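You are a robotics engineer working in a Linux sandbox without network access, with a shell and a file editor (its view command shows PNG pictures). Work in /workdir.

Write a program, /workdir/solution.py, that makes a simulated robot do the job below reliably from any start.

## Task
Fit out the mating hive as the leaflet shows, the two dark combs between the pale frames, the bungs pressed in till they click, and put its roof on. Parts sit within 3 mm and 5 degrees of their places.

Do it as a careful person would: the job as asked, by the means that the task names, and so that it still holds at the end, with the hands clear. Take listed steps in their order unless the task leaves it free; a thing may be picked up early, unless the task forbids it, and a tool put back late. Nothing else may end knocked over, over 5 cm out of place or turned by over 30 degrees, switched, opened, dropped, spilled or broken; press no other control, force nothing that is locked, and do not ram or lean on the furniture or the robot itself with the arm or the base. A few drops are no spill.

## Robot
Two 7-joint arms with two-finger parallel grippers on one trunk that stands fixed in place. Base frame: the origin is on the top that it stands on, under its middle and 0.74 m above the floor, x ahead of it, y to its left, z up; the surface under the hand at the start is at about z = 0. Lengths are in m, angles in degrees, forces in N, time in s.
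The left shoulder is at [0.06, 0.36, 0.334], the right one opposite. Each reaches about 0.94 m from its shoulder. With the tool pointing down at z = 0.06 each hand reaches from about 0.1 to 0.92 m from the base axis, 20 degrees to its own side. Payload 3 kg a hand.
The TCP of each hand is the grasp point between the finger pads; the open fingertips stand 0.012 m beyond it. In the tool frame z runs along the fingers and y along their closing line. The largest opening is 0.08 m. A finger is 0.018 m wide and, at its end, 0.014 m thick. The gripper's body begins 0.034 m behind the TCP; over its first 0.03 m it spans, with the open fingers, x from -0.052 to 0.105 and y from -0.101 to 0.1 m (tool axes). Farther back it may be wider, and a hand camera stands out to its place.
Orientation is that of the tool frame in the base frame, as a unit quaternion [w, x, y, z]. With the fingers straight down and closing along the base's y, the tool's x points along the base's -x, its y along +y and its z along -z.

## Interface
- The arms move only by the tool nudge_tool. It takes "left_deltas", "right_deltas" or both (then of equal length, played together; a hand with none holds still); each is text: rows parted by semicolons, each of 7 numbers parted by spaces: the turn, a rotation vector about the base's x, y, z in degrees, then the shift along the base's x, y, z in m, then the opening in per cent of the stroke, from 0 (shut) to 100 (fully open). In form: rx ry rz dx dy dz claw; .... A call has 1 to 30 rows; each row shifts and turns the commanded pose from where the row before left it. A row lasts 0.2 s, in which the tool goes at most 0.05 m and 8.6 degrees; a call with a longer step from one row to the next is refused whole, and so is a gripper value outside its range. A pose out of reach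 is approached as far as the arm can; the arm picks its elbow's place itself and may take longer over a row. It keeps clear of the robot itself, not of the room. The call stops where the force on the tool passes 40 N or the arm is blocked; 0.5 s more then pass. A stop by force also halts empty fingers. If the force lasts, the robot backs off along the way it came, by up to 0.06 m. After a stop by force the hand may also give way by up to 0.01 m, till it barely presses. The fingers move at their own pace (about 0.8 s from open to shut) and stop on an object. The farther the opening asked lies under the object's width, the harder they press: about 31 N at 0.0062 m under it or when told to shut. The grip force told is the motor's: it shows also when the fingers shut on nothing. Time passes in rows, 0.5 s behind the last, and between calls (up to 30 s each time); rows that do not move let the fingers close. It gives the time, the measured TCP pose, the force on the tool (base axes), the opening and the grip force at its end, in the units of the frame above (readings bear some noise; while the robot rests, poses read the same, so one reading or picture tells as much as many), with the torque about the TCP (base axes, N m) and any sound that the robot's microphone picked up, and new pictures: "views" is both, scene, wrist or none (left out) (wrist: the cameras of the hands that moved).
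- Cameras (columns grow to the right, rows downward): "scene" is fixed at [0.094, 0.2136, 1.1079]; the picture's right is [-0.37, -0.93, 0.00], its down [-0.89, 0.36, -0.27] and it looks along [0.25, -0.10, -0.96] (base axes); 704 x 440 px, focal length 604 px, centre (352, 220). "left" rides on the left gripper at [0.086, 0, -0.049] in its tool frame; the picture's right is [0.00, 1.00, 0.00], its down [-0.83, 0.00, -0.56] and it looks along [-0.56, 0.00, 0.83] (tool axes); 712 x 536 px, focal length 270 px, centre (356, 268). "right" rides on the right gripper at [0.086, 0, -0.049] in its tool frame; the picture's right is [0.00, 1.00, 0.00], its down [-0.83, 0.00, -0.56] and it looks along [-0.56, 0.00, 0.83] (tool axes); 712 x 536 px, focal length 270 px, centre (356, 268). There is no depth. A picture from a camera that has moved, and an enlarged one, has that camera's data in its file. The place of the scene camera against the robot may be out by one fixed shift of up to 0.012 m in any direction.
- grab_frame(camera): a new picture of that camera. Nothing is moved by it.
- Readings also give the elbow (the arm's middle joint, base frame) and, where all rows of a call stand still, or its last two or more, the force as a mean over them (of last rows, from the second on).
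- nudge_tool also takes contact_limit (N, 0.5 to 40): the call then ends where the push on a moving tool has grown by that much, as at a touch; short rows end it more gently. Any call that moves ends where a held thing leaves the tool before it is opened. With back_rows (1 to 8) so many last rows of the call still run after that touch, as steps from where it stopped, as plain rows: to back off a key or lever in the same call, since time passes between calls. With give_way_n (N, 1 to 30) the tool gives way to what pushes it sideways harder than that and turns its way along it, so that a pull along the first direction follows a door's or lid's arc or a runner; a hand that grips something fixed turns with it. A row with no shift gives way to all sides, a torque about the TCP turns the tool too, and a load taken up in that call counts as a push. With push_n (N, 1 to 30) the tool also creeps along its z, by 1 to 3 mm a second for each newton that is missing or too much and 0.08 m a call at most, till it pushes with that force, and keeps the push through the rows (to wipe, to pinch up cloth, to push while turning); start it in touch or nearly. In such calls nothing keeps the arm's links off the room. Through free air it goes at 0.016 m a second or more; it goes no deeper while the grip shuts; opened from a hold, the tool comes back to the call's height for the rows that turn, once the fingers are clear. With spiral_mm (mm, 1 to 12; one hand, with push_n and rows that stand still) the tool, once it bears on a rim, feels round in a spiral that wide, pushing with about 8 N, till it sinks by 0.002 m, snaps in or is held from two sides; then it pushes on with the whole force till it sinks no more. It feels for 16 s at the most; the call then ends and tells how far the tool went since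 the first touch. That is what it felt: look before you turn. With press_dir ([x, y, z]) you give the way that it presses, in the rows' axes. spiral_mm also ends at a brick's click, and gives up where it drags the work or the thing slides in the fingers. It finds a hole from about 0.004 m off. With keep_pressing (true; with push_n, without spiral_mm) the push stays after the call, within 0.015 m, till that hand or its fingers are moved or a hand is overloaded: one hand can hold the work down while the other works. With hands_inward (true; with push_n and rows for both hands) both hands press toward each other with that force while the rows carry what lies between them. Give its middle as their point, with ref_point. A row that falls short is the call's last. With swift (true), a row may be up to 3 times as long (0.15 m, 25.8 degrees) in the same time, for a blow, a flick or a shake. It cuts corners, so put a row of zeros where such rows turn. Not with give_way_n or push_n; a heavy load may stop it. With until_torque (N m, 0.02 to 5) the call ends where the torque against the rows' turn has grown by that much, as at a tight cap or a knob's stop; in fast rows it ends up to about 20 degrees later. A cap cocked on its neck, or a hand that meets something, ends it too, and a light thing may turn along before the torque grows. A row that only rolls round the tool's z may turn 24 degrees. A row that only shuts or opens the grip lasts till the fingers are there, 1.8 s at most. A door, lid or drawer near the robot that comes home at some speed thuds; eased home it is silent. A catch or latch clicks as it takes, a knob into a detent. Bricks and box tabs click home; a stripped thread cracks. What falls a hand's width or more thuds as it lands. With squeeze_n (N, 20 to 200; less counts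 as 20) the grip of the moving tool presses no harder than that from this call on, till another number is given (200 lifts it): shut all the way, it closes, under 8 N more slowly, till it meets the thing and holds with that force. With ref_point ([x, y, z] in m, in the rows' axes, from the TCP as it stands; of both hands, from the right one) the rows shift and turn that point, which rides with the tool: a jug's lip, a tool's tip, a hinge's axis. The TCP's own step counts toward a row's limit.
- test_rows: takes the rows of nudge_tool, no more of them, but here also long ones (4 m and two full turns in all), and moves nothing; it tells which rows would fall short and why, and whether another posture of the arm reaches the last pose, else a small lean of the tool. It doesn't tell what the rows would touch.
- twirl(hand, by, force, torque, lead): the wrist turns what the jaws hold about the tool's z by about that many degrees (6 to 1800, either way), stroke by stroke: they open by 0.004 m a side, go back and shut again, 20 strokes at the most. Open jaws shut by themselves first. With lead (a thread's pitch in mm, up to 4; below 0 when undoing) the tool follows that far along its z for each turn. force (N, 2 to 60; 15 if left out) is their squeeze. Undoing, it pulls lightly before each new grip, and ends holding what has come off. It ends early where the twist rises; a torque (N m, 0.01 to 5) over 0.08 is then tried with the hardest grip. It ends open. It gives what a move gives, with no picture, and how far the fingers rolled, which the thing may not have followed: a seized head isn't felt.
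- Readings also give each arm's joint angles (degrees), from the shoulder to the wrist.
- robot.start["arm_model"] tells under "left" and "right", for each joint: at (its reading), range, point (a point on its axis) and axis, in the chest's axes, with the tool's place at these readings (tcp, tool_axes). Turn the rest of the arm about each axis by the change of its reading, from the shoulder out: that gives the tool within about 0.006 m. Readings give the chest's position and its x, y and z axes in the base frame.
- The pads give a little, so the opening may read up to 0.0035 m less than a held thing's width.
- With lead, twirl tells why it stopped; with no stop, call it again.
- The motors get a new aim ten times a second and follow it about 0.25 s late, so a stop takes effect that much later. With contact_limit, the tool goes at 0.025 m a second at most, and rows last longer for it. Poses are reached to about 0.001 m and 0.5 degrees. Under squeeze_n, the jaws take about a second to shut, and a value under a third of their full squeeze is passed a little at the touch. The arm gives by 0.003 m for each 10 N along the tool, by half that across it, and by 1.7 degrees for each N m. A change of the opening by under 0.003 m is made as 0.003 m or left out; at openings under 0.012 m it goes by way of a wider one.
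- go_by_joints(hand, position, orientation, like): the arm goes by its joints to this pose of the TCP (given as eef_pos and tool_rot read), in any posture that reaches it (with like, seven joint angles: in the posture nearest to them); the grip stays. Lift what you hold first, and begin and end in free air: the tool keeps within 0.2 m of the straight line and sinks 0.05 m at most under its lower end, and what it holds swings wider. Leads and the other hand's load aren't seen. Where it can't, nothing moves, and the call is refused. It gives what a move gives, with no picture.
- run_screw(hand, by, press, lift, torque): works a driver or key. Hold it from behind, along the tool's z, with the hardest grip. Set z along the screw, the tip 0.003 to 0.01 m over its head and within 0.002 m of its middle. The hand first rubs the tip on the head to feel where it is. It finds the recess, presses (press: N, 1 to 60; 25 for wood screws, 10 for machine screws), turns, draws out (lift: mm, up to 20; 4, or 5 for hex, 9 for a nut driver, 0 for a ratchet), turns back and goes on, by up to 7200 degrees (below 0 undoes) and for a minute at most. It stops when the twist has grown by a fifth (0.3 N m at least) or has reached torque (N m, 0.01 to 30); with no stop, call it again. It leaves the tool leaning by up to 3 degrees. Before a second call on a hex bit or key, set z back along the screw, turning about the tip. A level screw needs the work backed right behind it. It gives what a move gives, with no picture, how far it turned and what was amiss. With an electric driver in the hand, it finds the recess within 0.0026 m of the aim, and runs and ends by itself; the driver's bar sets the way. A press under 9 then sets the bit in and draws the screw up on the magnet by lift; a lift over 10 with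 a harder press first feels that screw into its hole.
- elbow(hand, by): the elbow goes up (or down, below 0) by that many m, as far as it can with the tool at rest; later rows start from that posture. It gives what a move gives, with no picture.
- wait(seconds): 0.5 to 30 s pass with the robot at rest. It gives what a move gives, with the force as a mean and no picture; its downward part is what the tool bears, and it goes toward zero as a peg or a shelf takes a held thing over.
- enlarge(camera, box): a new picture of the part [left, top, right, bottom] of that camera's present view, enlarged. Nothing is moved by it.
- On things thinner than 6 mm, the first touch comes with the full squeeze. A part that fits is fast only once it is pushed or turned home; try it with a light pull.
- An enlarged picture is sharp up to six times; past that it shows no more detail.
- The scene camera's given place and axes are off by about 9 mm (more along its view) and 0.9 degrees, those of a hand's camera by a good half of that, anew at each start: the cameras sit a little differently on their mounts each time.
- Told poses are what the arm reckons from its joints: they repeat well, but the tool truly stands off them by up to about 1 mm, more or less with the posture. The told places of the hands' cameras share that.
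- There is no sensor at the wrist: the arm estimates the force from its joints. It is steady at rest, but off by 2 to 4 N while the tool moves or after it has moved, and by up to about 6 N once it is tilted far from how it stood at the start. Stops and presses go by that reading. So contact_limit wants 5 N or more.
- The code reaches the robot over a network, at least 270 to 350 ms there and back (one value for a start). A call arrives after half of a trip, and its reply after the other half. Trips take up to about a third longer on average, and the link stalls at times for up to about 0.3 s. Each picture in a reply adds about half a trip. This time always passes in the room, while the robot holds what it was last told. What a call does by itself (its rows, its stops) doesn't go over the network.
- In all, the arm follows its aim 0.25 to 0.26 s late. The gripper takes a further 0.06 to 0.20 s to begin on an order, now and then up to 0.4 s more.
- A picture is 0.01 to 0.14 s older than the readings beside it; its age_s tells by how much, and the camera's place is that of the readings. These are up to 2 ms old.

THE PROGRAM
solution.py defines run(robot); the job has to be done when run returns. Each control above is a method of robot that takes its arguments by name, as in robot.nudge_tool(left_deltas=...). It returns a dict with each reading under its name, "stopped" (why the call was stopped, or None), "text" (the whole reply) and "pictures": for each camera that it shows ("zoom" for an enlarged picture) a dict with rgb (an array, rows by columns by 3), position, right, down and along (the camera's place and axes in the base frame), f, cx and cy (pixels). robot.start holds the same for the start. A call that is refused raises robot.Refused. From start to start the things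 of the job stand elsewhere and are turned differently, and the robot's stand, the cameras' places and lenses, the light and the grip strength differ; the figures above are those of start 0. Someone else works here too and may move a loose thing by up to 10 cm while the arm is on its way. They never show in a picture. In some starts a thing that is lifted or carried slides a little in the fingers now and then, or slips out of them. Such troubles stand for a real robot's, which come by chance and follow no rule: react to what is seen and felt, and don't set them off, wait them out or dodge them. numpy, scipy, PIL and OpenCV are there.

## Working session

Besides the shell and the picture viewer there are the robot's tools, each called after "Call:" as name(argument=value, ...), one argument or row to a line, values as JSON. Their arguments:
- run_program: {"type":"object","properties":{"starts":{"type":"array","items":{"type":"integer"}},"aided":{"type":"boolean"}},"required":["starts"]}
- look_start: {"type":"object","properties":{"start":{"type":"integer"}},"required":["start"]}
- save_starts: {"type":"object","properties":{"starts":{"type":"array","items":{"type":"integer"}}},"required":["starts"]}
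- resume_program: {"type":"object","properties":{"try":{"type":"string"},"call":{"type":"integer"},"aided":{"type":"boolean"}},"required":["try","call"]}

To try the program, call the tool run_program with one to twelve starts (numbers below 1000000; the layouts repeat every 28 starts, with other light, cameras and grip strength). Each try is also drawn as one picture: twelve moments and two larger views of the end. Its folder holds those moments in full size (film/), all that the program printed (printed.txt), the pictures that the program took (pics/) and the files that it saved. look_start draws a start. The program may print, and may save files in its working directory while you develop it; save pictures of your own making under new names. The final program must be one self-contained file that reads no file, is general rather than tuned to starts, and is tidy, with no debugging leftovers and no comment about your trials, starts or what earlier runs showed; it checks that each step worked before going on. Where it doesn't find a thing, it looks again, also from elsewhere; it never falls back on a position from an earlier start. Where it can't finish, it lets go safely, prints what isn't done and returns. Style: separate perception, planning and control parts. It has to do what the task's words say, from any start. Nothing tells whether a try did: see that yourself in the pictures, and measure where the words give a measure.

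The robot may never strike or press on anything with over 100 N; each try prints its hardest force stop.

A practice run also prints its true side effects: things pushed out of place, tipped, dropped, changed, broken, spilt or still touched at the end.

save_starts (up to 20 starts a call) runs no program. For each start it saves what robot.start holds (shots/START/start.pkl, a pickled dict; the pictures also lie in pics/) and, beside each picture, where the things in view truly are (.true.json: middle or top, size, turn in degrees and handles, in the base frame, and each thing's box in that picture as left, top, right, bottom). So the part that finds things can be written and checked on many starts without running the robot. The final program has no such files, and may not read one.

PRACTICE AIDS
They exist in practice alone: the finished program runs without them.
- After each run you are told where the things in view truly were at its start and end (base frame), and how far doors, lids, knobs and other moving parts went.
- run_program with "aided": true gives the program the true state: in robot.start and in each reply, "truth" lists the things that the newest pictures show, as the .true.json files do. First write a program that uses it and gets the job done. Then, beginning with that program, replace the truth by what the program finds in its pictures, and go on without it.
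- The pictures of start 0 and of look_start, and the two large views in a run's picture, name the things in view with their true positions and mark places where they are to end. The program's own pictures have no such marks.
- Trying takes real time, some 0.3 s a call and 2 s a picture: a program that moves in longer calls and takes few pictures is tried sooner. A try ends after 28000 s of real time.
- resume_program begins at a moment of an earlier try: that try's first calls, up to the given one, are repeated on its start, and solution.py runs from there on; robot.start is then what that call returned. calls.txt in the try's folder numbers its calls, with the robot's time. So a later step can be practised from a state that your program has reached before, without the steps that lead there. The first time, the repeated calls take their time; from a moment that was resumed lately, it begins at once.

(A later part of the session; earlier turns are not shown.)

```bash
cd /workdir; cat src/h_job.py
```

```text
class Job:
    """Carries out the leaflet's steps and checks each of them."""

    # Where to aim (mm from the measured seat) after each time that a part has caught on an edge.
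    OFFSETS = ((0, 0), (0, 0.8), (0, -0.8), (1, 0), (-1, 0), (0, 1.6), (0, -1.6), (2, 0), (-2, 0), (0, 0))
    TOLERANCE = 4.5 * MM  # a part that hasn't sunk into its seat stands off by more than this

    def __init__(self, robot):
        self.link, self.scene = Link(robot), Scene()
        self.hands = [Hand(self.link, name) for name in HANDS]
        self.planner, self.watch = Planner(self.scene, self.hands), Watch(self.scene)
        self.attempts = []  # hands and contacts of the strokes begun in the present move

    # ----- getting about

    def travel(self, hand, posture, tool=None):
        if tool is not None or np.abs(hand.joints - posture).max() > 5:
            *vias, last = self.planner.route(hand, posture)
            for via in vias:
                hand.go(via)
            hand.go(last, tool)

    def make_way(self, hand, rest=None):
        """Send the other arm to its rest."""
        other = self.planner.other(hand)
        rest = self.planner.rest(other) if rest is None else rest
        try:
            self.travel(other, rest)
        except Trouble:
            self.travel(hand, self.planner.rest(hand))
            self.travel(other, rest)

    def approach(self, hand, stroke):
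        self.attempts.append((hand, stroke.contact))
        self.make_way(hand, stroke.rest)
        self.travel(hand, stroke.path[-1], stroke.entry)
        hand.stroke = stroke

    def withdraw(self, hand, legs=None):
        """Leave the present stroke, or its first legs, the way the tool came; gently at first."""
        if hand.stroke:
            way, hand.stroke = hand.stroke.way, None
            gentle = 0.03
            for start, end in list(zip(way, way[1:]))[:legs]:
                direction = unit((end - start)[:3, 3])
                length = direction @ (end - hand.aim)[:3, 3]
                for stretch, step in ((min(length, gentle), 0.008), (length - gentle, 0.03)):
                    if stretch > MM:
                        hand.move(shift(*stretch * direction) @ hand.aim, step)
                gentle = 0.0 if length > MM else gentle

    # ----- looking

    def look(self, hand):
        return hand.look(self.planner.other(hand))

    def look_at(self, hand, target, yaws=range(0, 360, 45), pitches=(0,), distances=(0.45,)):
        """A list with a picture of a point, empty if the arm can't get there."""
        try:
            self.travel(hand, *self.planner.viewpoint(hand, target, yaws, pitches, distances))
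        except Trouble:
            return []
        return [self.look(hand)]

    def survey(self):
        """Find the hive, align both cameras on it, and find all other things."""
        views = []
        for x, y in ((0.34, 0.33), (0.45, 0.2), (0.4, 0.45)):
            for hand in self.hands:
                views += self.look_at(hand, (x, y * hand.side, 0), (0,), distances=(0.58,))
            self.watch.first_sight_of_hive(views[-2:])
            if self.scene.hive.pose is not None:
                break
        else:
            raise Trouble("the hive is nowhere to be seen")
        for hand in self.hands:
            self.make_way(hand)
            middle = apply(self.scene.hive.pose, [0, 0, 0.08])
            toward = heading(middle - hand.arm.shoulder)
            for swing, pitches in ((-70, (15, 25, 5)), (0, (30, 40, 20)), (70, (20, 10, 30))):
                yaws = toward + swing * hand.side + np.array([0, -20, 20])
                views += self.look_at(hand, middle, yaws, pitches, (0.34, 0.42, 0.5))
            views += self.look_at(hand, middle + [0.22, 0.15 * hand.side, -0.08])
            own = [view for view in views if view.camera is hand.camera]
            self.scene.hive.pose = calibrate(hand.camera, own, self.scene.hive.pose)
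        for thing in self.missing():
            self.watch.find(thing, views)

    def missing(self):
        return [thing for thing in self.scene.things
                if thing.pose is None and thing not in [hand.load for hand in self.hands]]

    def look_for_missing(self):
        """Look at the table from more places until every thing is found."""
        views = []
        for x, y in ((0.15, 0.2), (0.15, -0.2), (-0.05, 0.35), (-0.05, -0.35), (0.2, 0.45), (0.2, -0.45), (0.25, 0)):
            if not self.missing():
                return
            target = shift(x, y)[:3, 3] + self.scene.centre
            hand = min(self.hands, key=lambda hand: np.linalg.norm(hand.arm.shoulder - target) + bool(hand.load))
            self.make_way(hand)
            views += self.look_at(hand, target, pitches=(0, 15), distances=(0.45, 0.55))
            for thing in self.missing() if views else ():
                self.watch.find(thing, views)

    def close_in(self, hand, thing, stroke):
        """Bring the tool near to its place on a thing, watching for changes. Returns the way that is left."""
        planned, back = thing.pose, shift_between(*stroke.way[:2])
        for near in (False, True):
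            if near:
                hand.move(back @ thing.pose @ inverse(planned) @ stroke.contact)
            view = self.look(hand)
            seen = self.watch.follow(thing, view)
            others = [] if near else self.watch.notice_changes(view, [thing])
            if others or not seen or not close(planned, thing.pose, 0.008, 6):
                raise Trouble(f"the {(others or [thing])[0].name} is not where it was")
        contact = thing.pose @ inverse(planned) @ stroke.contact
        return blend(back @ contact, contact, 0.25), contact

    def measure_load(self, hand, view):
        pose = self.watch.free_pose(hand.load.shape, hand.load_pose, view, hand.tool, Watch.HELD)
        if pose is None:
            raise Trouble(f"the {hand.load.name} can't be made out in the {hand.name} hand")
        hand.grasp = replace(hand.grasp, tool=inverse(pose) @ hand.tool)

    # ----- moving things

    def take(self, thing, plan):
        hand = plan.hand
        hand.set_opening(plan.grasp.opening)
        self.approach(hand, plan.pick)
        near, contact = self.close_in(hand, thing, plan.pick)
        if hand.feel([hand.trimmed(near), hand.trimmed(contact)]):
            if gap(hand.tool, contact)[0] > 3 * MM:
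                raise Trouble(f"the {hand.name} hand met something on the way to the {thing.name}")
            hand.move(raised(hand.tool, 0.5 * MM))
        hand.grip(thing, replace(plan.grasp, tool=inverse(thing.pose) @ hand.tool))
        self.withdraw(hand)

    def hand_over(self, plan):
        giver, taker, meeting = plan.hand, self.planner.other(plan.hand), plan.meeting
        thing = giver.load
        taker.set_opening(meeting.grasp.opening)
        self.make_way(giver)
        self.travel(giver, meeting.arrive.rest, meeting.leave.contact)
        self.measure_load(giver, self.look(giver))
        self.travel(taker, meeting.arrive.path[-1], meeting.arrive.entry)
        taker.stroke, pose = meeting.arrive, giver.load_pose
        for standoff in (0.06, 0.03):
            taker.move(pose @ meeting.grasp.tool @ shift(z=-standoff))
            frame = upright_frame(thing.shape, pose)
            pose = self.watch.free_pose(thing.shape, pose, self.look(taker), frame, [(2, 2, 2, 1, 1, 1), Watch.LOOSE[0]])
            if pose is None:
                raise Trouble(f"the {taker.name} hand can't make out the {thing.name}")
        contact = taker.trimmed(pose @ meeting.grasp.tool)
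        if taker.feel([contact @ shift(z=-0.025), contact]):
            raise Trouble(f"the {taker.name} hand met something on the way to the {thing.name}")
        taker.grip(thing, replace(meeting.grasp, tool=inverse(pose) @ taker.tool))
        giver.stroke, taker.stroke = meeting.leave, None
        giver.let_go()
        self.withdraw(giver)
        return taker

    def set_down(self, plan):
        """Lower the held thing until it stands, and let it go."""
        hand, thing = plan.hand, plan.hand.load
        self.approach(hand, plan.place)
        with suppress(Trouble):
            self.measure_load(hand, self.look(hand))
        goal = plan.target @ hand.grasp.tool
        hand.move(shift_between(*plan.place.way) @ goal)
        hand.feel([raised(goal, 0.006)], step=0.01) or hand.feel([raised(goal, -3 * MM)], step=MM)
        self.scene.set_pose(thing, hand.load_pose)
        hand.let_go()
        self.withdraw(hand)
        self.watch.follow(thing, self.look(hand))

    def slide(self, thing, plan):
        """Land the shut fingertips softly on a thing, press a little, and draw it along."""
        hand = plan.hand
        hand.set_opening(0.06)
        self.approach(hand, plan.stroke)
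        _, contact = self.close_in(hand, thing, plan.stroke)
        hand.set_opening(0.0)
        touched = hand.feel([raised(contact, 5 * MM)]) or hand.feel([raised(contact, -6 * MM)], 5.0, 0.7 * MM)
        if not touched or gap(hand.tool, contact)[0] > 6 * MM:
            raise Trouble(f"the {hand.name} hand didn't land on the {thing.name}")
        landed, pressed = hand.tool, raised(hand.aim, -(3.5 if thing.shape is ROOF else 2.5) * MM)
        reason = hand.play(line(hand.aim, pressed, 0.6 * MM) + line(pressed, plan.motion @ pressed, 0.004))
        self.scene.set_pose(thing, shift_between(landed, hand.tool) @ thing.pose)
        hand.move(raised(hand.aim, 0.02))
        self.withdraw(hand)
        hand.set_opening(0.06)
        if not self.watch.follow(thing, self.look(hand)) or reason:
            raise Trouble(f"sliding the {thing.name} didn't work")

    # ----- fitting

    def seat_in_view(self, part, seat, view, screens):
        """Where a view shows a seat, which is given by the scene; a bung's is in the crown board."""
        base = self.scene.crown if part.shape is BUNG else self.scene.hive
        pose = self.watch.steady_pose(base, view, screens)
        if pose is None:
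            self.watch.notice_changes(view)
            raise Trouble(f"the {base.name} isn't seen where it was")
        nominal = self.scene.hive.pose @ base.seat if part.shape is BUNG else base.pose
        return min((pose @ turn("z", angle) @ inverse(nominal) @ seat for angle in (0, 180)),
                   key=lambda option: gap(option, seat)[0] + gap(option, seat)[1])

    def preview_seat(self, part, plan):
        """Measure a seat with the empty hand, for a part that will hide it."""
        plan.hand.set_opening(Hand.STROKE)
        self.approach(plan.hand, plan.place)
        plan.hand.stroke = None
        return self.seat_in_view(part, plan.target, self.look(plan.hand), Boxes.of([]))

    def line_up(self, hand, seat, measured):
        """The aim that puts the held part on its seat, from a new picture."""
        part, view = hand.load, self.look(hand)
        self.measure_load(hand, view)
        if measured is None:
            measured = self.seat_in_view(part, seat, view, part.shape.bulk.at(hand.load_pose))
        return hand.trimmed(measured @ hand.grasp.tool)

    def insert(self, hand, stroke, seat, measured):
        """Lower the held part onto its seat, lining it up before each narrow place and after each snag."""
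        part, stops = hand.load, [stop * MM for stop in hand.load.stops]
        self.approach(hand, stroke)
        goal = self.line_up(hand, seat, measured)
        for waypoint in stroke.way[:1:-1]:
            hand.move(shift_between(stroke.way[1], waypoint) @ raised(goal, stops[0]))
        hand.move(raised(hand.aim, stops[0] - (hand.aim - goal)[2, 3]), step=0.015)
        height, snags, offset = stops[0], list(self.OFFSETS), np.eye(4)
        while snags:
            goal, drop = offset @ self.line_up(hand, seat, measured), release_height(part, hand.grasp)
            onward = max([stop for stop in stops if stop < height] + [drop or -2 * MM])
            first = max(height - 0.022, onward)
            try:
                touched = (hand.feel([raised(goal, height), raised(goal, first)], 8.0, 0.002)
                           or first > onward and hand.feel([raised(goal, onward)], 8.0))
            except OutOfReach:
                if (hand.tool - goal)[2, 3] > drop + 0.015:
                    raise
                return
            left = (hand.tool - goal)[2, 3]
            if left < drop + 4.3 * MM and (touched or onward not in stops):
                return
            height = onward
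            if touched or onward not in stops:
                height = min(stop for stop in stops + [max(left + 0.006, stops[0])] if stop > left)
                offset = shift(*seat[:3, :2] @ snags.pop(0) * MM)
            hand.move(raised(hand.aim, height - (hand.aim - goal)[2, 3]), step=0.008)
        raise Trouble(f"the {part.name} doesn't go in")

    def press_home(self, hand, clicks):
        """Push down, harder each time, until a new click is heard. Returns whether it is."""
        for force in (24.0, 38.0):
            if self.link.clicks == clicks:
                hand.feel([raised(hand.tool, -(5 + 0.35 * force) * MM)], force, 1.5 * MM)
        return self.link.clicks > clicks

    def press_with_fingertips(self, hand, bung, clicks):
        """Press on a bung that stands in its hole."""
        top = apply(bung.pose, bung.shape.middle * 2)
        hand.move(shift(*top - hand.aim[:3, 3] + [0, 0, 0.03]) @ hand.aim)
        hand.set_opening(0.0)
        hand.feel([raised(hand.aim, -0.022)])
        if not self.press_home(hand, clicks):
            raise Trouble(f"the {bung.name} doesn't click")

    def shake_down(self, hand, seat):
        """Nudge a frame to and fro between the opened fingers, in case it has landed beside its notches."""
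        ways = [shift(*seat[:3, 1] * across * MM) @ hand.aim for across in (-1.5, 1.5, -2.3, 2.3, 0)]
        hand.play([pose for pose in ways for _ in range(2)])

    def sits_right(self, hand, part, seat, measured):
        """Measure a part that has been let go, and compare that with its seat."""
        view = self.look(hand)
        seat = self.seat_in_view(part, seat, view, Boxes.of([])) if part.shape is not ROOF else measured
        pose = self.watch.free_pose(part.shape, part.pose, view, upright_frame(part.shape, part.pose),
                                    [(1.5, 1.5, 1.5, 1, 1, 1), *Watch.LOOSE], [part])
        if pose is None:
            return None
        part.pose, middle = pose, shift(*part.shape.middle)
        return close(pose @ middle, seat @ middle, self.TOLERANCE, 5)

    def fit(self, part, plan):
        measured = self.preview_seat(part, plan) if part.shape in (CROWN, ROOF) else None
        if plan.pick:
            self.take(part, plan)
        hand, clicks = self.hand_over(plan) if plan.meeting else plan.hand, self.link.clicks
        self.insert(hand, plan.place, plan.target, measured)
        pressed = part.shape is not BUNG or self.press_home(hand, clicks)
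        drop = release_height(part, hand.grasp)
        part.pose = raised(hand.load_pose, -drop)
        hand.let_go(2.5 * MM)
        if drop:
            self.shake_down(hand, plan.target)
        if not pressed:
            self.press_with_fingertips(hand, part, clicks)
        self.withdraw(hand, legs=2)
        hand.set_opening(Hand.STROKE)
        verdict = self.sits_right(hand, part, plan.target, measured)
        if not verdict:
            self.travel(hand, *self.planner.viewpoint(hand, part.middle, range(0, 360, 45), (0, 15), (0.28, 0.35)))
            verdict = self.sits_right(hand, part, plan.target, measured)
        if not verdict:
            self.scene.set_pose(part, None if verdict is None else part.pose)
            raise Trouble(f"the {part.name} doesn't sit right")
        part.pose = self.scene.hive.pose @ part.seat
        self.scene.fitted.append(part)

    # ----- the job

    def put_back(self, hand):
        self.set_down(self.planner.putting_back(hand))

    def advance(self, part, keep_hold):
        """Make the next move toward fitting a part."""
        for hand in self.hands:
            self.withdraw(hand)
        for hand in self.hands:
            if hand.load and (hand.load is not part or part.shape in (CROWN, ROOF) or not keep_hold):
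                self.put_back(hand)
        self.look_for_missing()
        if part in self.missing():
            raise DeadEnd(f"the {part.name} isn't found")
        thing, plan = self.planner.next_move(part)
        if isinstance(plan, Slide):
            self.slide(thing, plan)
        elif plan.final:
            self.fit(part, plan)
        else:
            self.take(thing, plan)
            self.set_down(plan)

    def do_step(self, part):
        """Fit one part, planning anew after each trouble and looking for the part anew after a dead end."""
        tries_in_hand, dead_ends, self.planner.failures = 0, 0, []
        for _ in range(14):
            if part in self.scene.fitted or dead_ends == 3:
                break
            tries_in_hand = tries_in_hand + 1 if any(hand.load for hand in self.hands) else 0
            self.attempts = []
            try:
                self.advance(part, keep_hold=tries_in_hand <= 3)
            except DeadEnd as trouble:
                print(f"{part.name}: {trouble}")
                part.lose()
                tries_in_hand, dead_ends = 3, dead_ends + 1
            except Trouble as trouble:
                print(f"{part.name}: {trouble}")
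                self.planner.failures += self.attempts[-1:] * (4 if isinstance(trouble, OutOfReach) else 1)
        if part not in self.scene.fitted:
            raise Trouble(f"the {part.name} could not be fitted")

    def stand_clear(self):
        """Empty both hands and take them to their rests."""
        for action, hand in itertools.product((self.withdraw, self.put_back, self.make_way), self.hands):
            try:
                if action != self.put_back or hand.load:
                    action(hand)
            except Trouble as trouble:
                print(f"{hand.name} hand: {trouble}")

    def run(self):
        try:
            self.survey()
            for part in self.scene.parts:
                self.do_step(part)
        except Trouble as trouble:
            print(f"Stopped: {trouble}.")
        if self.scene.centre is not None:
            self.stand_clear()
        undone = [part.name for part in self.scene.parts if part not in self.scene.fitted]
        print(f"Not done: {', '.join(undone)}." if undone else "The hive is fitted out.")


def run(robot):
    Job(robot).run()
```

```bash
cd /workdir; cat src/c_vision.py src/d_detect.py
```

```text
# =====================================================================================
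# Perception
# =====================================================================================

# Mean and spread of each material's colour: log red / green, log blue / green and log
# brightness, all taken against the table's colour. Metal has a second, brown tone where it mirrors the room.
COLOURS = {
    "yellow": ((0.42, -0.85, -0.25), (0.06, 0.2, 0.35)),
    "liner": ((0.38, -0.25, -0.3), (0.07, 0.17, 0.4)),
    "pale": ((0.26, -0.05, 0.1), (0.04, 0.07, 0.45)),
    "pine": ((0.33, -0.06, 0.15), (0.03, 0.04, 0.25)),
    "cork": ((0.39, -0.19, -0.2), (0.045, 0.055, 0.35)),
    "brown": ((0.45, -0.22, -0.8), (0.08, 0.15, 0.45)),
    "red": ((0.85, 0.0, -0.3), (0.14, 0.06, 0.45)),
    "blue": ((-0.22, 0.55, -0.4), (0.15, 0.11, 0.45)),
    "white": ((0.145, 0.14, 0.2), (0.028, 0.035, 0.45)),
    "metal": ((0.14, 0.17, 0.1), (0.03, 0.045, 0.45), (0.24, 0.0, -0.3), (0.045, 0.085, 0.2)),
    "paper": ((0.17, 0.14, 0.35), (0.028, 0.035, 0.3)),
}


def sample(image, pixels):
    """Bilinear values at pixel places of any array shape."""
    flat = pixels.reshape(-1, 2).astype(np.float32)
    rows = np.resize(flat, (len(flat) // 1024 + 1, 1024, 2))
    values = cv2.remap(image, rows, None, cv2.INTER_LINEAR, borderMode=cv2.BORDER_REPLICATE)
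    return values.reshape((-1,) + image.shape[2:])[:len(flat)].reshape(pixels.shape[:-1] + image.shape[2:])


def log_colours(rgb):
    logs = np.log(rgb + 4.0)
    return np.stack([logs[..., 0] - logs[..., 1], logs[..., 2] - logs[..., 1], np.log(rgb.mean(-1) + 4.0)], axis=-1)


def camera_pose(picture):
    pose = shift(*picture["position"])
    axes = np.stack([picture["right"], picture["down"], picture["along"]], axis=1)
    pose[:3, :3] = Rotation.from_matrix(axes).as_matrix()
    return pose


class Camera:
    """What is learnt about one hand's camera: its offset on the mount and its colour cast."""

    def __init__(self):
        self.offset = np.zeros(6)
        self.table_colour = None


class View:
    """One picture with its camera's place."""

    def __init__(self, picture, camera, screens):
        self.camera, self.screens = camera, screens
        self.image = cv2.GaussianBlur(picture["rgb"].astype(np.float32), (0, 0), 0.7)
        self.size = np.array(self.image.shape[1::-1])
        self.focal = picture["f"]
        self.centre = np.array([picture["cx"], picture["cy"]]) - 0.5
        self.told = camera_pose(picture)
        self.colours = log_colours(self.image)
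        self.colours -= self._table_colour()
        self.maps = {}

    def _table_colour(self):
        colours = self.colours[::4, ::4].reshape(-1, 3)
        if self.camera.table_colour is None:
            red, blue = colours[:, 0], colours[:, 1]
            greenness = -(red + blue) * (np.abs(red - blue) < 0.35) * (red < 0.05)
            self.camera.table_colour = np.median(colours[greenness >= np.percentile(greenness, 80)], axis=0)
        table = colours[np.linalg.norm((colours - self.camera.table_colour)[:, :2], axis=1) < 0.06]
        if len(table) > 0.08 * len(colours):
            self.camera.table_colour = np.median(table, axis=0)
        return self.camera.table_colour

    @property
    def pose(self):
        return self.told @ from_twist(self.camera.offset)

    @property
    def eye(self):
        return self.pose[:3, 3]

    def project(self, points, pose=None):
        local = apply(inverse(self.pose if pose is None else pose), points)
        return local[..., :2] / np.maximum(local[..., 2:], 1e-3) * self.focal + self.centre

    def within(self, pixels, margin=3):
        return ((pixels > margin) & (pixels < self.size - 1 - margin)).all(-1)

    def depth_gauge(self, screens):
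        """A function that tells how far points lie before the screens and the robot; below 0 they are hidden."""
        grid = np.stack(np.meshgrid(*(np.arange(0, size + 3, 3) for size in self.size)), axis=-1)
        rays = unit(np.dstack([(grid - self.centre) / self.focal, np.ones(grid.shape[:2])]) @ self.pose[:3, :3].T)
        ranges = Boxes.join([screens, self.screens]).ranges(self.eye, rays.reshape(-1, 3)).reshape(grid.shape[:2])

        def gauge(points, pixels):
            index = np.rint(np.clip(pixels, 0, self.size - 1) / 3).astype(int)
            lead = ranges[index[..., 1], index[..., 0]] - np.linalg.norm(points - self.eye, axis=-1)
            return np.where(self.within(pixels), lead, -1.0)
        return gauge

    def likeness(self, material):
        """A map from 0 to 1 of how well each pixel suits a material."""
        if material not in self.maps:
            tones = np.array(COLOURS[material], np.float32).reshape(-1, 2, 3)
            squares = np.min([(((self.colours - mean) / deviation) ** 2).sum(-1) for mean, deviation in tones], axis=0)
            self.maps[material] = (1 / (1 + (squares / 7) ** 3)).astype(np.float32)
        return self.maps[material]

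    def suits(self, pixels, materials):
        """The likeness at pixels; the first axis runs along the materials."""
        result = np.zeros(pixels.shape[:-1], np.float32)
        for material in set(materials):
            result[materials == material] = sample(self.likeness(material), pixels[materials == material])
        return result


@dataclass
class Traces:
    """A model's visible edge points in one view, and the picture's edge strength across each."""
    view: View
    points: np.ndarray
    pixels: np.ndarray
    normals: np.ndarray
    slopes: np.ndarray
    strength: np.ndarray
    gradient: np.ndarray
    reach: int

    STEP = 0.5

    def peaks(self, expected, window):
        """For each point the offset of the best edge near the expected offset, and its strength."""
        offsets = np.arange(-self.reach, self.reach + 1) * self.STEP
        g = self.gradient
        summit = np.zeros(g.shape, bool)
        summit[:, 1:-1] = (g[:, 1:-1] > g[:, :-2]) & (g[:, 1:-1] >= g[:, 2:])
        merit = summit * self.strength * np.exp(-0.5 * ((offsets - expected[:, None]) / window) ** 2)
        rows, best = np.arange(len(g)), np.clip(merit.argmax(1), 1, g.shape[1] - 2)
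        before, here, after = g[rows, best - 1], g[rows, best], g[rows, best + 1]
        refined = np.clip(0.5 * (before - after) / np.minimum(before - 2 * here + after, -1e-6), -1, 1)
        return offsets[best] + refined * self.STEP, (summit * self.strength)[rows, best]


def trace(view, shape, pose, screens, reach):
    """Read the picture across the shape's visible edges, reach m to either side."""
    points, tangents, one, two, materials, creases = shape.edges
    rotation, eye = pose[:3, :3], view.eye
    world, one, two = apply(pose, points), one @ rotation.T, two @ rotation.T
    sight = unit(eye - world)
    facing = np.stack([(one * sight).sum(1), (two * sight).sum(1)], axis=1)
    outline = (facing > 0).sum(1) == 1
    keep = np.where(creases, facing.max(1) > 0.03, outline) & view.within(view.project(world))
    keep &= np.abs((tangents @ rotation.T * sight).sum(1)) < 0.985
    blockers = Boxes.join([shape.screens.at(pose), view.screens, screens])
    keep[keep] = ~blockers.hide(eye, (world + (one + two) * 0.3 * MM + sight * 1.5 * MM)[keep])
    if keep.sum() < 6:
        return None
    world, outward = world[keep], (one + two)[keep]
    pixels = view.project(world)
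    along = unit(view.project(world + tangents[keep] @ rotation.T * 1e-4) - pixels)
    normals = along[:, ::-1] * [-1, 1]
    flat = np.abs((one * two).sum(1))[keep] > 0.999
    outward = np.where(flat[:, None], unit(two - one)[keep], outward)
    normals *= np.sign(((view.project(world + outward * 1e-4) - pixels) * normals).sum(1, keepdims=True) + 1e-12)
    slopes = np.stack([((view.project(world + 1e-4 * d) - pixels) * normals).sum(1) / 1e-4 for d in np.eye(3)], axis=1)
    count = int(np.clip(reach * np.median(np.linalg.norm(slopes, axis=1)), 4, 70) / Traces.STEP)
    across = pixels[:, None] + np.arange(-count - 2, count + 3)[:, None] * Traces.STEP * normals[:, None]
    profile = np.mean([sample(view.image, across + side * along[:, None]) for side in (-2.0, 0.0, 2.0)], axis=0)
    gradient = np.linalg.norm(profile[:, 4:] - profile[:, :-4], axis=2)
    inside = view.suits(across[:, 2:-2] - 2.0 * normals[:, None], materials[keep])
    strength = gradient ** 2 / (gradient ** 2 + 14.0 ** 2) * (0.5 + 0.5 * inside) * view.within(across[:, 2:-2], 1)
    return Traces(view, points[keep], pixels, normals, slopes, strength, gradient, count)


@dataclass
class Fit:
    pose: np.ndarray
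    support: float = 0.0
    count: int = 0
    matches: list = field(default_factory=list)
    colour: float = 0.0

    @property
    def quality(self):
        return self.support * self.colour * self.count / (self.count + 8)

    @property
    def clear(self):
        return self.count >= 20 and self.support > 0.55

    @property
    def sure(self):
        return self.support > 0.65 and self.quality > 0.33

    @property
    def sharp(self):
        """Whether the edges alone settle it, whatever colour a shiny face mirrors."""
        return self.support > 0.8 and self.count >= 30

    def rank(self):
        """Of rival poses for one shape, the one that explains more edges is the better."""
        return self.sure, (self.support - 0.5) * self.count * self.colour


def search_twist(traces, jacobians, sigma):
    """The twist within about two sigma that lays the model's edges on the strongest picture edges."""
    random = np.random.default_rng(0)
    best, width = np.zeros(6), 1.0
    for _ in range(5):
        trials = best + width * sigma * random.standard_normal((500, 6))
        trials[0] = best
        scores = -0.01 * ((trials / sigma) ** 2).sum(1) * sum(len(j) for j in jacobians) / 6
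        for t, jacobian in zip(traces, jacobians):
            blur = max(0.5, 0.15 * width * np.median(np.linalg.norm(jacobian * sigma, axis=1)) / t.STEP)
            strength = cv2.GaussianBlur(t.strength, (2 * int(3 * blur) + 1, 1), blur)
            index = np.clip(np.rint(trials @ jacobian.T / t.STEP).astype(int) + t.reach, 0, 2 * t.reach)
            scores += strength[np.arange(len(strength)), index].sum(1)
        best, width = trials[scores.argmax()], width * 0.5
    return best


def fit_edges(shape, pose, views, screens, frame, sigma, search=True):
    """Refine a pose. It may shift along and turn about the axes of frame by sigma (mm and degrees)."""
    sigma = np.maximum(np.r_[np.array(sigma[:3]) * MM, np.radians(sigma[3:])], 1e-6)
    radius = np.linalg.norm(apply(pose, shape.boxes.corners()) - frame[:3, 3], axis=1).max()
    reach = 2.5 * (sigma[:3].max() + 0.6 * radius * sigma[3:].max())
    total, result = np.zeros(6), Fit(pose)
    for stage in range(0 if search else 1, 3):
        moved = frame @ from_twist(total) @ inverse(frame) @ pose
        traces = [t for t in (trace(v, shape, moved, screens, 3 * MM if stage else reach) for v in views) if t]
        if not traces:
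            return Fit(moved)
        levers = [apply(moved, t.points) - apply(frame, total[:3]) for t in traces]
        jacobians = [np.hstack([t.slopes @ frame[:3, :3], np.cross(lever, t.slopes) @ frame[:3, :3]])
                     for t, lever in zip(traces, levers)]
        twist = np.zeros(6) if stage else search_twist(traces, jacobians, sigma)
        jacobian = np.vstack(jacobians)
        for window in (2.5, 1.5, 1.0):
            peaks = [t.peaks(j @ twist, window) for t, j in zip(traces, jacobians)]
            offsets, strength = (np.concatenate(column) for column in zip(*peaks))
            for _ in range(3):
                weight = strength / (1 + ((offsets - jacobian @ twist) / (0.6 * window)) ** 2) ** 2 / 2.0
                information = jacobian.T @ (jacobian * weight[:, None]) + np.diag(sigma ** -2.0)
                twist = np.linalg.solve(information, jacobian.T @ (weight * offsets) - total / sigma ** 2)
        total = total + twist
        found = (np.abs(offsets - jacobian @ twist) < 1.3) * np.minimum(strength / 0.35, 1)
        matches = [(t.view, t.points, t.pixels + offset[:, None] * t.normals, t.normals, power)
                   for t, (offset, power) in zip(traces, peaks)]
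        result = Fit(frame @ from_twist(total) @ inverse(frame) @ pose, found.mean(), len(found), matches)
    return result


def upright_frame(shape, pose):
    return shift(*apply(pose, shape.middle))


def adjust(fits, hive_pose):
    """The camera's offset and the hive's pose on the table that explain the edges matched in several views."""
    scales = np.r_[[5 * MM] * 3, [0.01] * 3, 0.05, 0.05, 0.7 * MM, 0.1, np.tile([0.5 * MM] * 3 + [0.0015] * 3, len(fits))]

    def unpack(values):
        values = values * scales
        pose = shift(*hive_pose[:2, 3]) @ from_twist(np.r_[values[6:9], 0, 0, values[9]])
        return values[:6], pose @ turn("z", heading(hive_pose[:, 0])), values[10:].reshape(-1, 6)

    def residuals(values):
        offset, pose, arm_errors = unpack(values)
        rows = [values]
        for fit, arm_error in zip(fits, arm_errors):
            for view, points, pixels, normals, strength in fit.matches:
                inliers = np.abs(((view.project(apply(fit.pose, points)) - pixels) * normals).sum(1)) < 1.0
                seen = view.project(apply(pose, points), view.told @ from_twist(arm_error) @ from_twist(offset))
                rows.append(((seen - pixels) * normals).sum(1) * inliers * np.sqrt(strength))
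        return np.concatenate(rows)

    return unpack(least_squares(residuals, np.zeros(len(scales)), method="lm").x)[:2]


def calibrate(camera, views, hive_pose):
    """Find a camera's offset on its mount, and the hive's pose, from several views of the hive."""
    hive_pose = shift(*hive_pose[:2, 3]) @ turn("z", heading(hive_pose[:, 0]))
    for heights, sigma in (((-9, 0, 9), (7, 7, 4, 0.6, 0.6, 1)), ((-4, 0, 4), (4, 4, 3, 0.4, 0.4, 0.6)),
                           ((0,), (1.5, 1.5, 1.5, 0.3, 0.3, 0.3))):
        firsts = [raised(hive_pose, height * MM) for height in heights]
        fits = [max((fit_edges(HIVE, pose, [view], Boxes.of([]), upright_frame(HIVE, pose), sigma) for pose in firsts),
                    key=lambda fit: fit.support) for view in views]
        least = max(0.45, sorted(fit.support for fit in fits)[-3:][0] - 0.12)
        fits = [fit for fit in fits if fit.support > least]
        if len(fits) < 3:
            raise Trouble("the hive's edges are not clear enough to align the camera")
        camera.offset, hive_pose = adjust(fits, hive_pose)
    return hive_pose


class Search:
    """Looks for one shape in some views, by its colours first and then by its edges."""

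    def __init__(self, shape, views, screens):
        self.shape, self.views, self.screens = shape, views, screens
        self.gauges = [view.depth_gauge(screens) for view in views]

    def colour_scores(self, poses):
        """For each pose, how well the shape's colours are there and its main colour is not all round it."""
        rest, (around, one, two) = self.shape.resting(poses[0]), self.shape.surround
        kinds = np.r_[rest.materials, [""] * len(around)]
        materials = np.where(kinds == "", self.shape.material, kinds)
        rotations, places = poses[:, :3, :3], poses[:, None, :3, 3]
        world = np.vstack([rest.points, around]) @ rotations.transpose(0, 2, 1) + places
        sums, counts = np.zeros((2,) + world.shape[:2])
        for view, gauge in zip(self.views, self.gauges):
            eyes, pixels = (view.eye - places) @ rotations, view.project(world)
            facing = (unit(eyes - rest.points) * rest.normals).sum(2) > 0.15
            outline = (((eyes - around) * one).sum(2) > 0) != (((eyes - around) * two).sum(2) > 0)
            likeness, lead = view.suits(pixels.transpose(1, 0, 2), materials).T, gauge(world, pixels)
            explained = lead < np.where(kinds == "", 1.0, 0.02)
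            weights = np.hstack([facing, outline]) * (lead > 0) * (1 - likeness * explained)
            sums += weights * np.abs(likeness - (kinds == ""))
            counts += weights
        means = {kind: (sums[:, kinds == kind].sum(1) + 1.5) / (counts[:, kinds == kind].sum(1) + 4.0)
                 for kind in set(kinds)}
        return means.pop("") * np.mean(list(means.values()), axis=0)

    def _seeds(self, rest, low, high, step):
        """Poses on a grid, wherever there is room and the views show the colour of the shape's middle."""
        mark = apply(rest.pose, rest.mark)
        spots = np.dstack(np.meshgrid(*(np.arange(a, b, step) for a, b in zip(low, high)), mark[2]))
        votes, voters = np.zeros((2,) + spots.shape[:2])
        for view, gauge in zip(self.views, self.gauges):
            pixels = view.project(spots)
            seen = gauge(spots, pixels) > 0.02
            votes += seen * cv2.dilate(sample(view.likeness(rest.mark_material), pixels) * seen, np.ones((3, 3)))
            voters += seen
        spots = spots[votes > 0.5 * np.maximum(voters, 1)]
        spots = spots[~self.screens.hide(np.array([0, 0, 100.0]), spots * [1, 1, 0] + [0, 0, 0.03])]
        turns = [turn("z", yaw) @ shift(*-mark) @ rest.pose for yaw in range(0, 360 // self.shape.symmetry, 15)]
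        poses = np.tile(turns, (len(spots), 1, 1))
        poses[:, :3, 3] += np.repeat(spots, len(turns), axis=0)
        return poses

    def _climb(self, pose, step):
        """The pose near a seed whose colours suit best, and its score."""
        random, middle = np.random.default_rng(0), apply(pose, self.shape.middle)
        for width in (1.0, 0.6, 0.3):
            twists = width * random.standard_normal((50, 3)) * (step, step, np.radians(7))
            twists[0] = 0
            moves = np.tile(np.eye(4), (len(twists), 1, 1))
            moves[:, :3, :3], moves[:, :2, 3] = about("z", twists[:, 2]), twists[:, :2]
            poses = shift(*middle) @ moves @ shift(*-middle) @ pose
            scores = self.colour_scores(poses)
            pose = poses[scores.argmax()]
        return pose, scores.max()

    def _peaks(self, poses, scores, count):
        """The best of some poses that lie well apart from each other and not inside another thing."""
        ends = np.array(self.shape.extent) @ poses[:, :3, :3].transpose(0, 2, 1) + poses[:, None, :3, 3]
        radius = max(0.02, 0.15 * np.linalg.norm(np.ptp(self.shape.extent, axis=0)))
        left, peaks = np.array(scores), []
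        while len(peaks) < count and left.max() > max(0.2, 0.6 * scores[peaks].max(initial=0)):
            index = left.argmax()
            free = self.shape.bulk.at(poses[index]).clearance(self.screens) > -15 * MM
            left[np.linalg.norm(ends - ends[index], axis=2).max(1) < (radius if free else radius / 2)] = 0
            peaks += [index] * int(free)
        return peaks

    def settle(self, pose, sigma):
        """Fit the edges from a pose and rate the result by edges and colours."""
        fit = fit_edges(self.shape, pose, self.views, self.screens, upright_frame(self.shape, pose), sigma)
        if self.screens.distance(apply(fit.pose, [self.shape.middle]))[0] > 0:
            fit.colour = self.colour_scores(fit.pose[None])[0]
        return fit

    def best(self, low, high, sigma):
        """The best fit of the shape, lying as it can, with its middle in a rectangle of the table."""
        step = np.clip(np.median(np.ptp(self.shape.extent, axis=0)) / 12, 7 * MM, 20 * MM)
        leads, best = [], Fit(np.eye(4))
        for seeds in filter(len, (self._seeds(rest, low, high, step) for rest in self.shape.rests)):
            scores = np.concatenate([self.colour_scores(seeds[i:i + 1000]) for i in range(0, len(seeds), 1000)])
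            leads += [self._climb(seeds[index], step) for index in self._peaks(seeds, scores, 8)]
        for index in self._peaks(*columns(leads), 6) if leads else ():
            pose, score = leads[index]
            for wider in (1, 2.5) if score > 0.7 * best.colour * best.sure else ():
                fit = self.settle(pose, np.array(sigma) * [wider, wider, 1, 1, 1, wider])
                best = max(best, fit, key=Fit.rank)
                if fit.support > 0.8 or best.support > 0.8:
                    break
        return best


class Watch:
    """Keeps the scene in step with what the pictures show."""

    # How far a pose may be off, in mm along and degrees about x, y and z.
    LYING = (3, 3, 1, 0.3, 0.3, 2)
    STANDING = (3, 3, 3, 1.5, 1.5, 2)
    STEADY = (1.5, 1.5, 1, 0.15, 0.15, 0.3)
    HELD = ((2, 0.5, 2, 0.6, 3, 0.6), (8, 0.7, 8, 1, 12, 1))
    LOOSE = ((4, 4, 4, 3, 3, 3), (8, 8, 8, 8, 8, 8))

    def __init__(self, scene):
        self.scene = scene

    def _search(self, thing, views):
        return Search(thing.shape, views, self.scene.screens([thing]))

    def first_sight_of_hive(self, views):
        """Find the hive before the cameras are aligned, when each view has to stand alone."""
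        fits = [self._search(self.scene.hive, [view]).best((0.15, -0.6), (0.7, 0.6), (6, 6, 3, 0.5, 0.5, 3))
                for view in views]
        best = max(fits, key=lambda fit: fit.quality)
        if best.clear and best.quality > 0.2:
            self.scene.hive.pose, self.scene.centre = best.pose, best.pose[:3, 3] * [1, 1, 0]

    def find(self, thing, views, near=None):
        """Search for a thing all over the table, or near a point. Its pose is None if it isn't seen."""
        low, high = self.scene.work_area() if near is None else (near[:2] - 0.14, near[:2] + 0.14)
        fit = self._search(thing, views).best(low, high, self.LYING)
        self.scene.set_pose(thing, fit.pose if fit.sure else None)
        return fit.sure

    def follow(self, thing, view):
        """Measure a thing anew, searching round its place if it may have left. Returns whether it is seen."""
        search, middle = self._search(thing, [view]), thing.middle[:2]
        fit = search.settle(thing.pose, self.STANDING if thing.pose[2, 3] > 5 * MM else self.LYING)
        seen = fit.sharp or fit.sure or fit.support > 0.7 and fit.count >= 60
        if not fit.sharp:
            rival = search.best(middle - 0.14, middle + 0.14, self.LYING)
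            if rival.sure and (not seen or rival.support > fit.support + 0.1):
                fit, seen = rival, True
        self.scene.set_pose(thing, fit.pose if seen else None)
        return seen

    def notice_changes(self, view, skip=()):
        """Search anew for the things that are in plain view but not at their places. Returns those."""
        gone = []
        for thing in self.scene.known(list(skip) + self.scene.fitted):
            fit = self._search(thing, [view]).settle(thing.pose, self.LYING)
            if fit.count > 0.15 * len(thing.shape.edges[0]) and fit.support < 0.45 and fit.colour < 0.45:
                gone.append(thing)
        for thing in gone:
            self.find(thing, [view], thing.middle)
        return gone

    def steady_pose(self, thing, view, screens):
        """The pose of a thing that stands still as this view shows it, or None."""
        screens = Boxes.join([screens, self.scene.screens([thing])])
        fit = fit_edges(thing.shape, thing.pose, [view], screens, upright_frame(thing.shape, thing.pose), self.STEADY)
        return fit.pose if fit.clear else None

    def free_pose(self, shape, pose, view, frame, sigmas, skip=()):
        """The pose of a thing in a hand or in the hive, tried with growing freedom, or None."""
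        best = Fit(pose)
        for sigma in sigmas:
            fit = fit_edges(shape, pose, [view], self.scene.screens(skip), frame, sigma)
            best = fit if fit.support > best.support + 0.05 else best
            if best.support > 0.8:
                break
        return best.pose if best.clear else None
```

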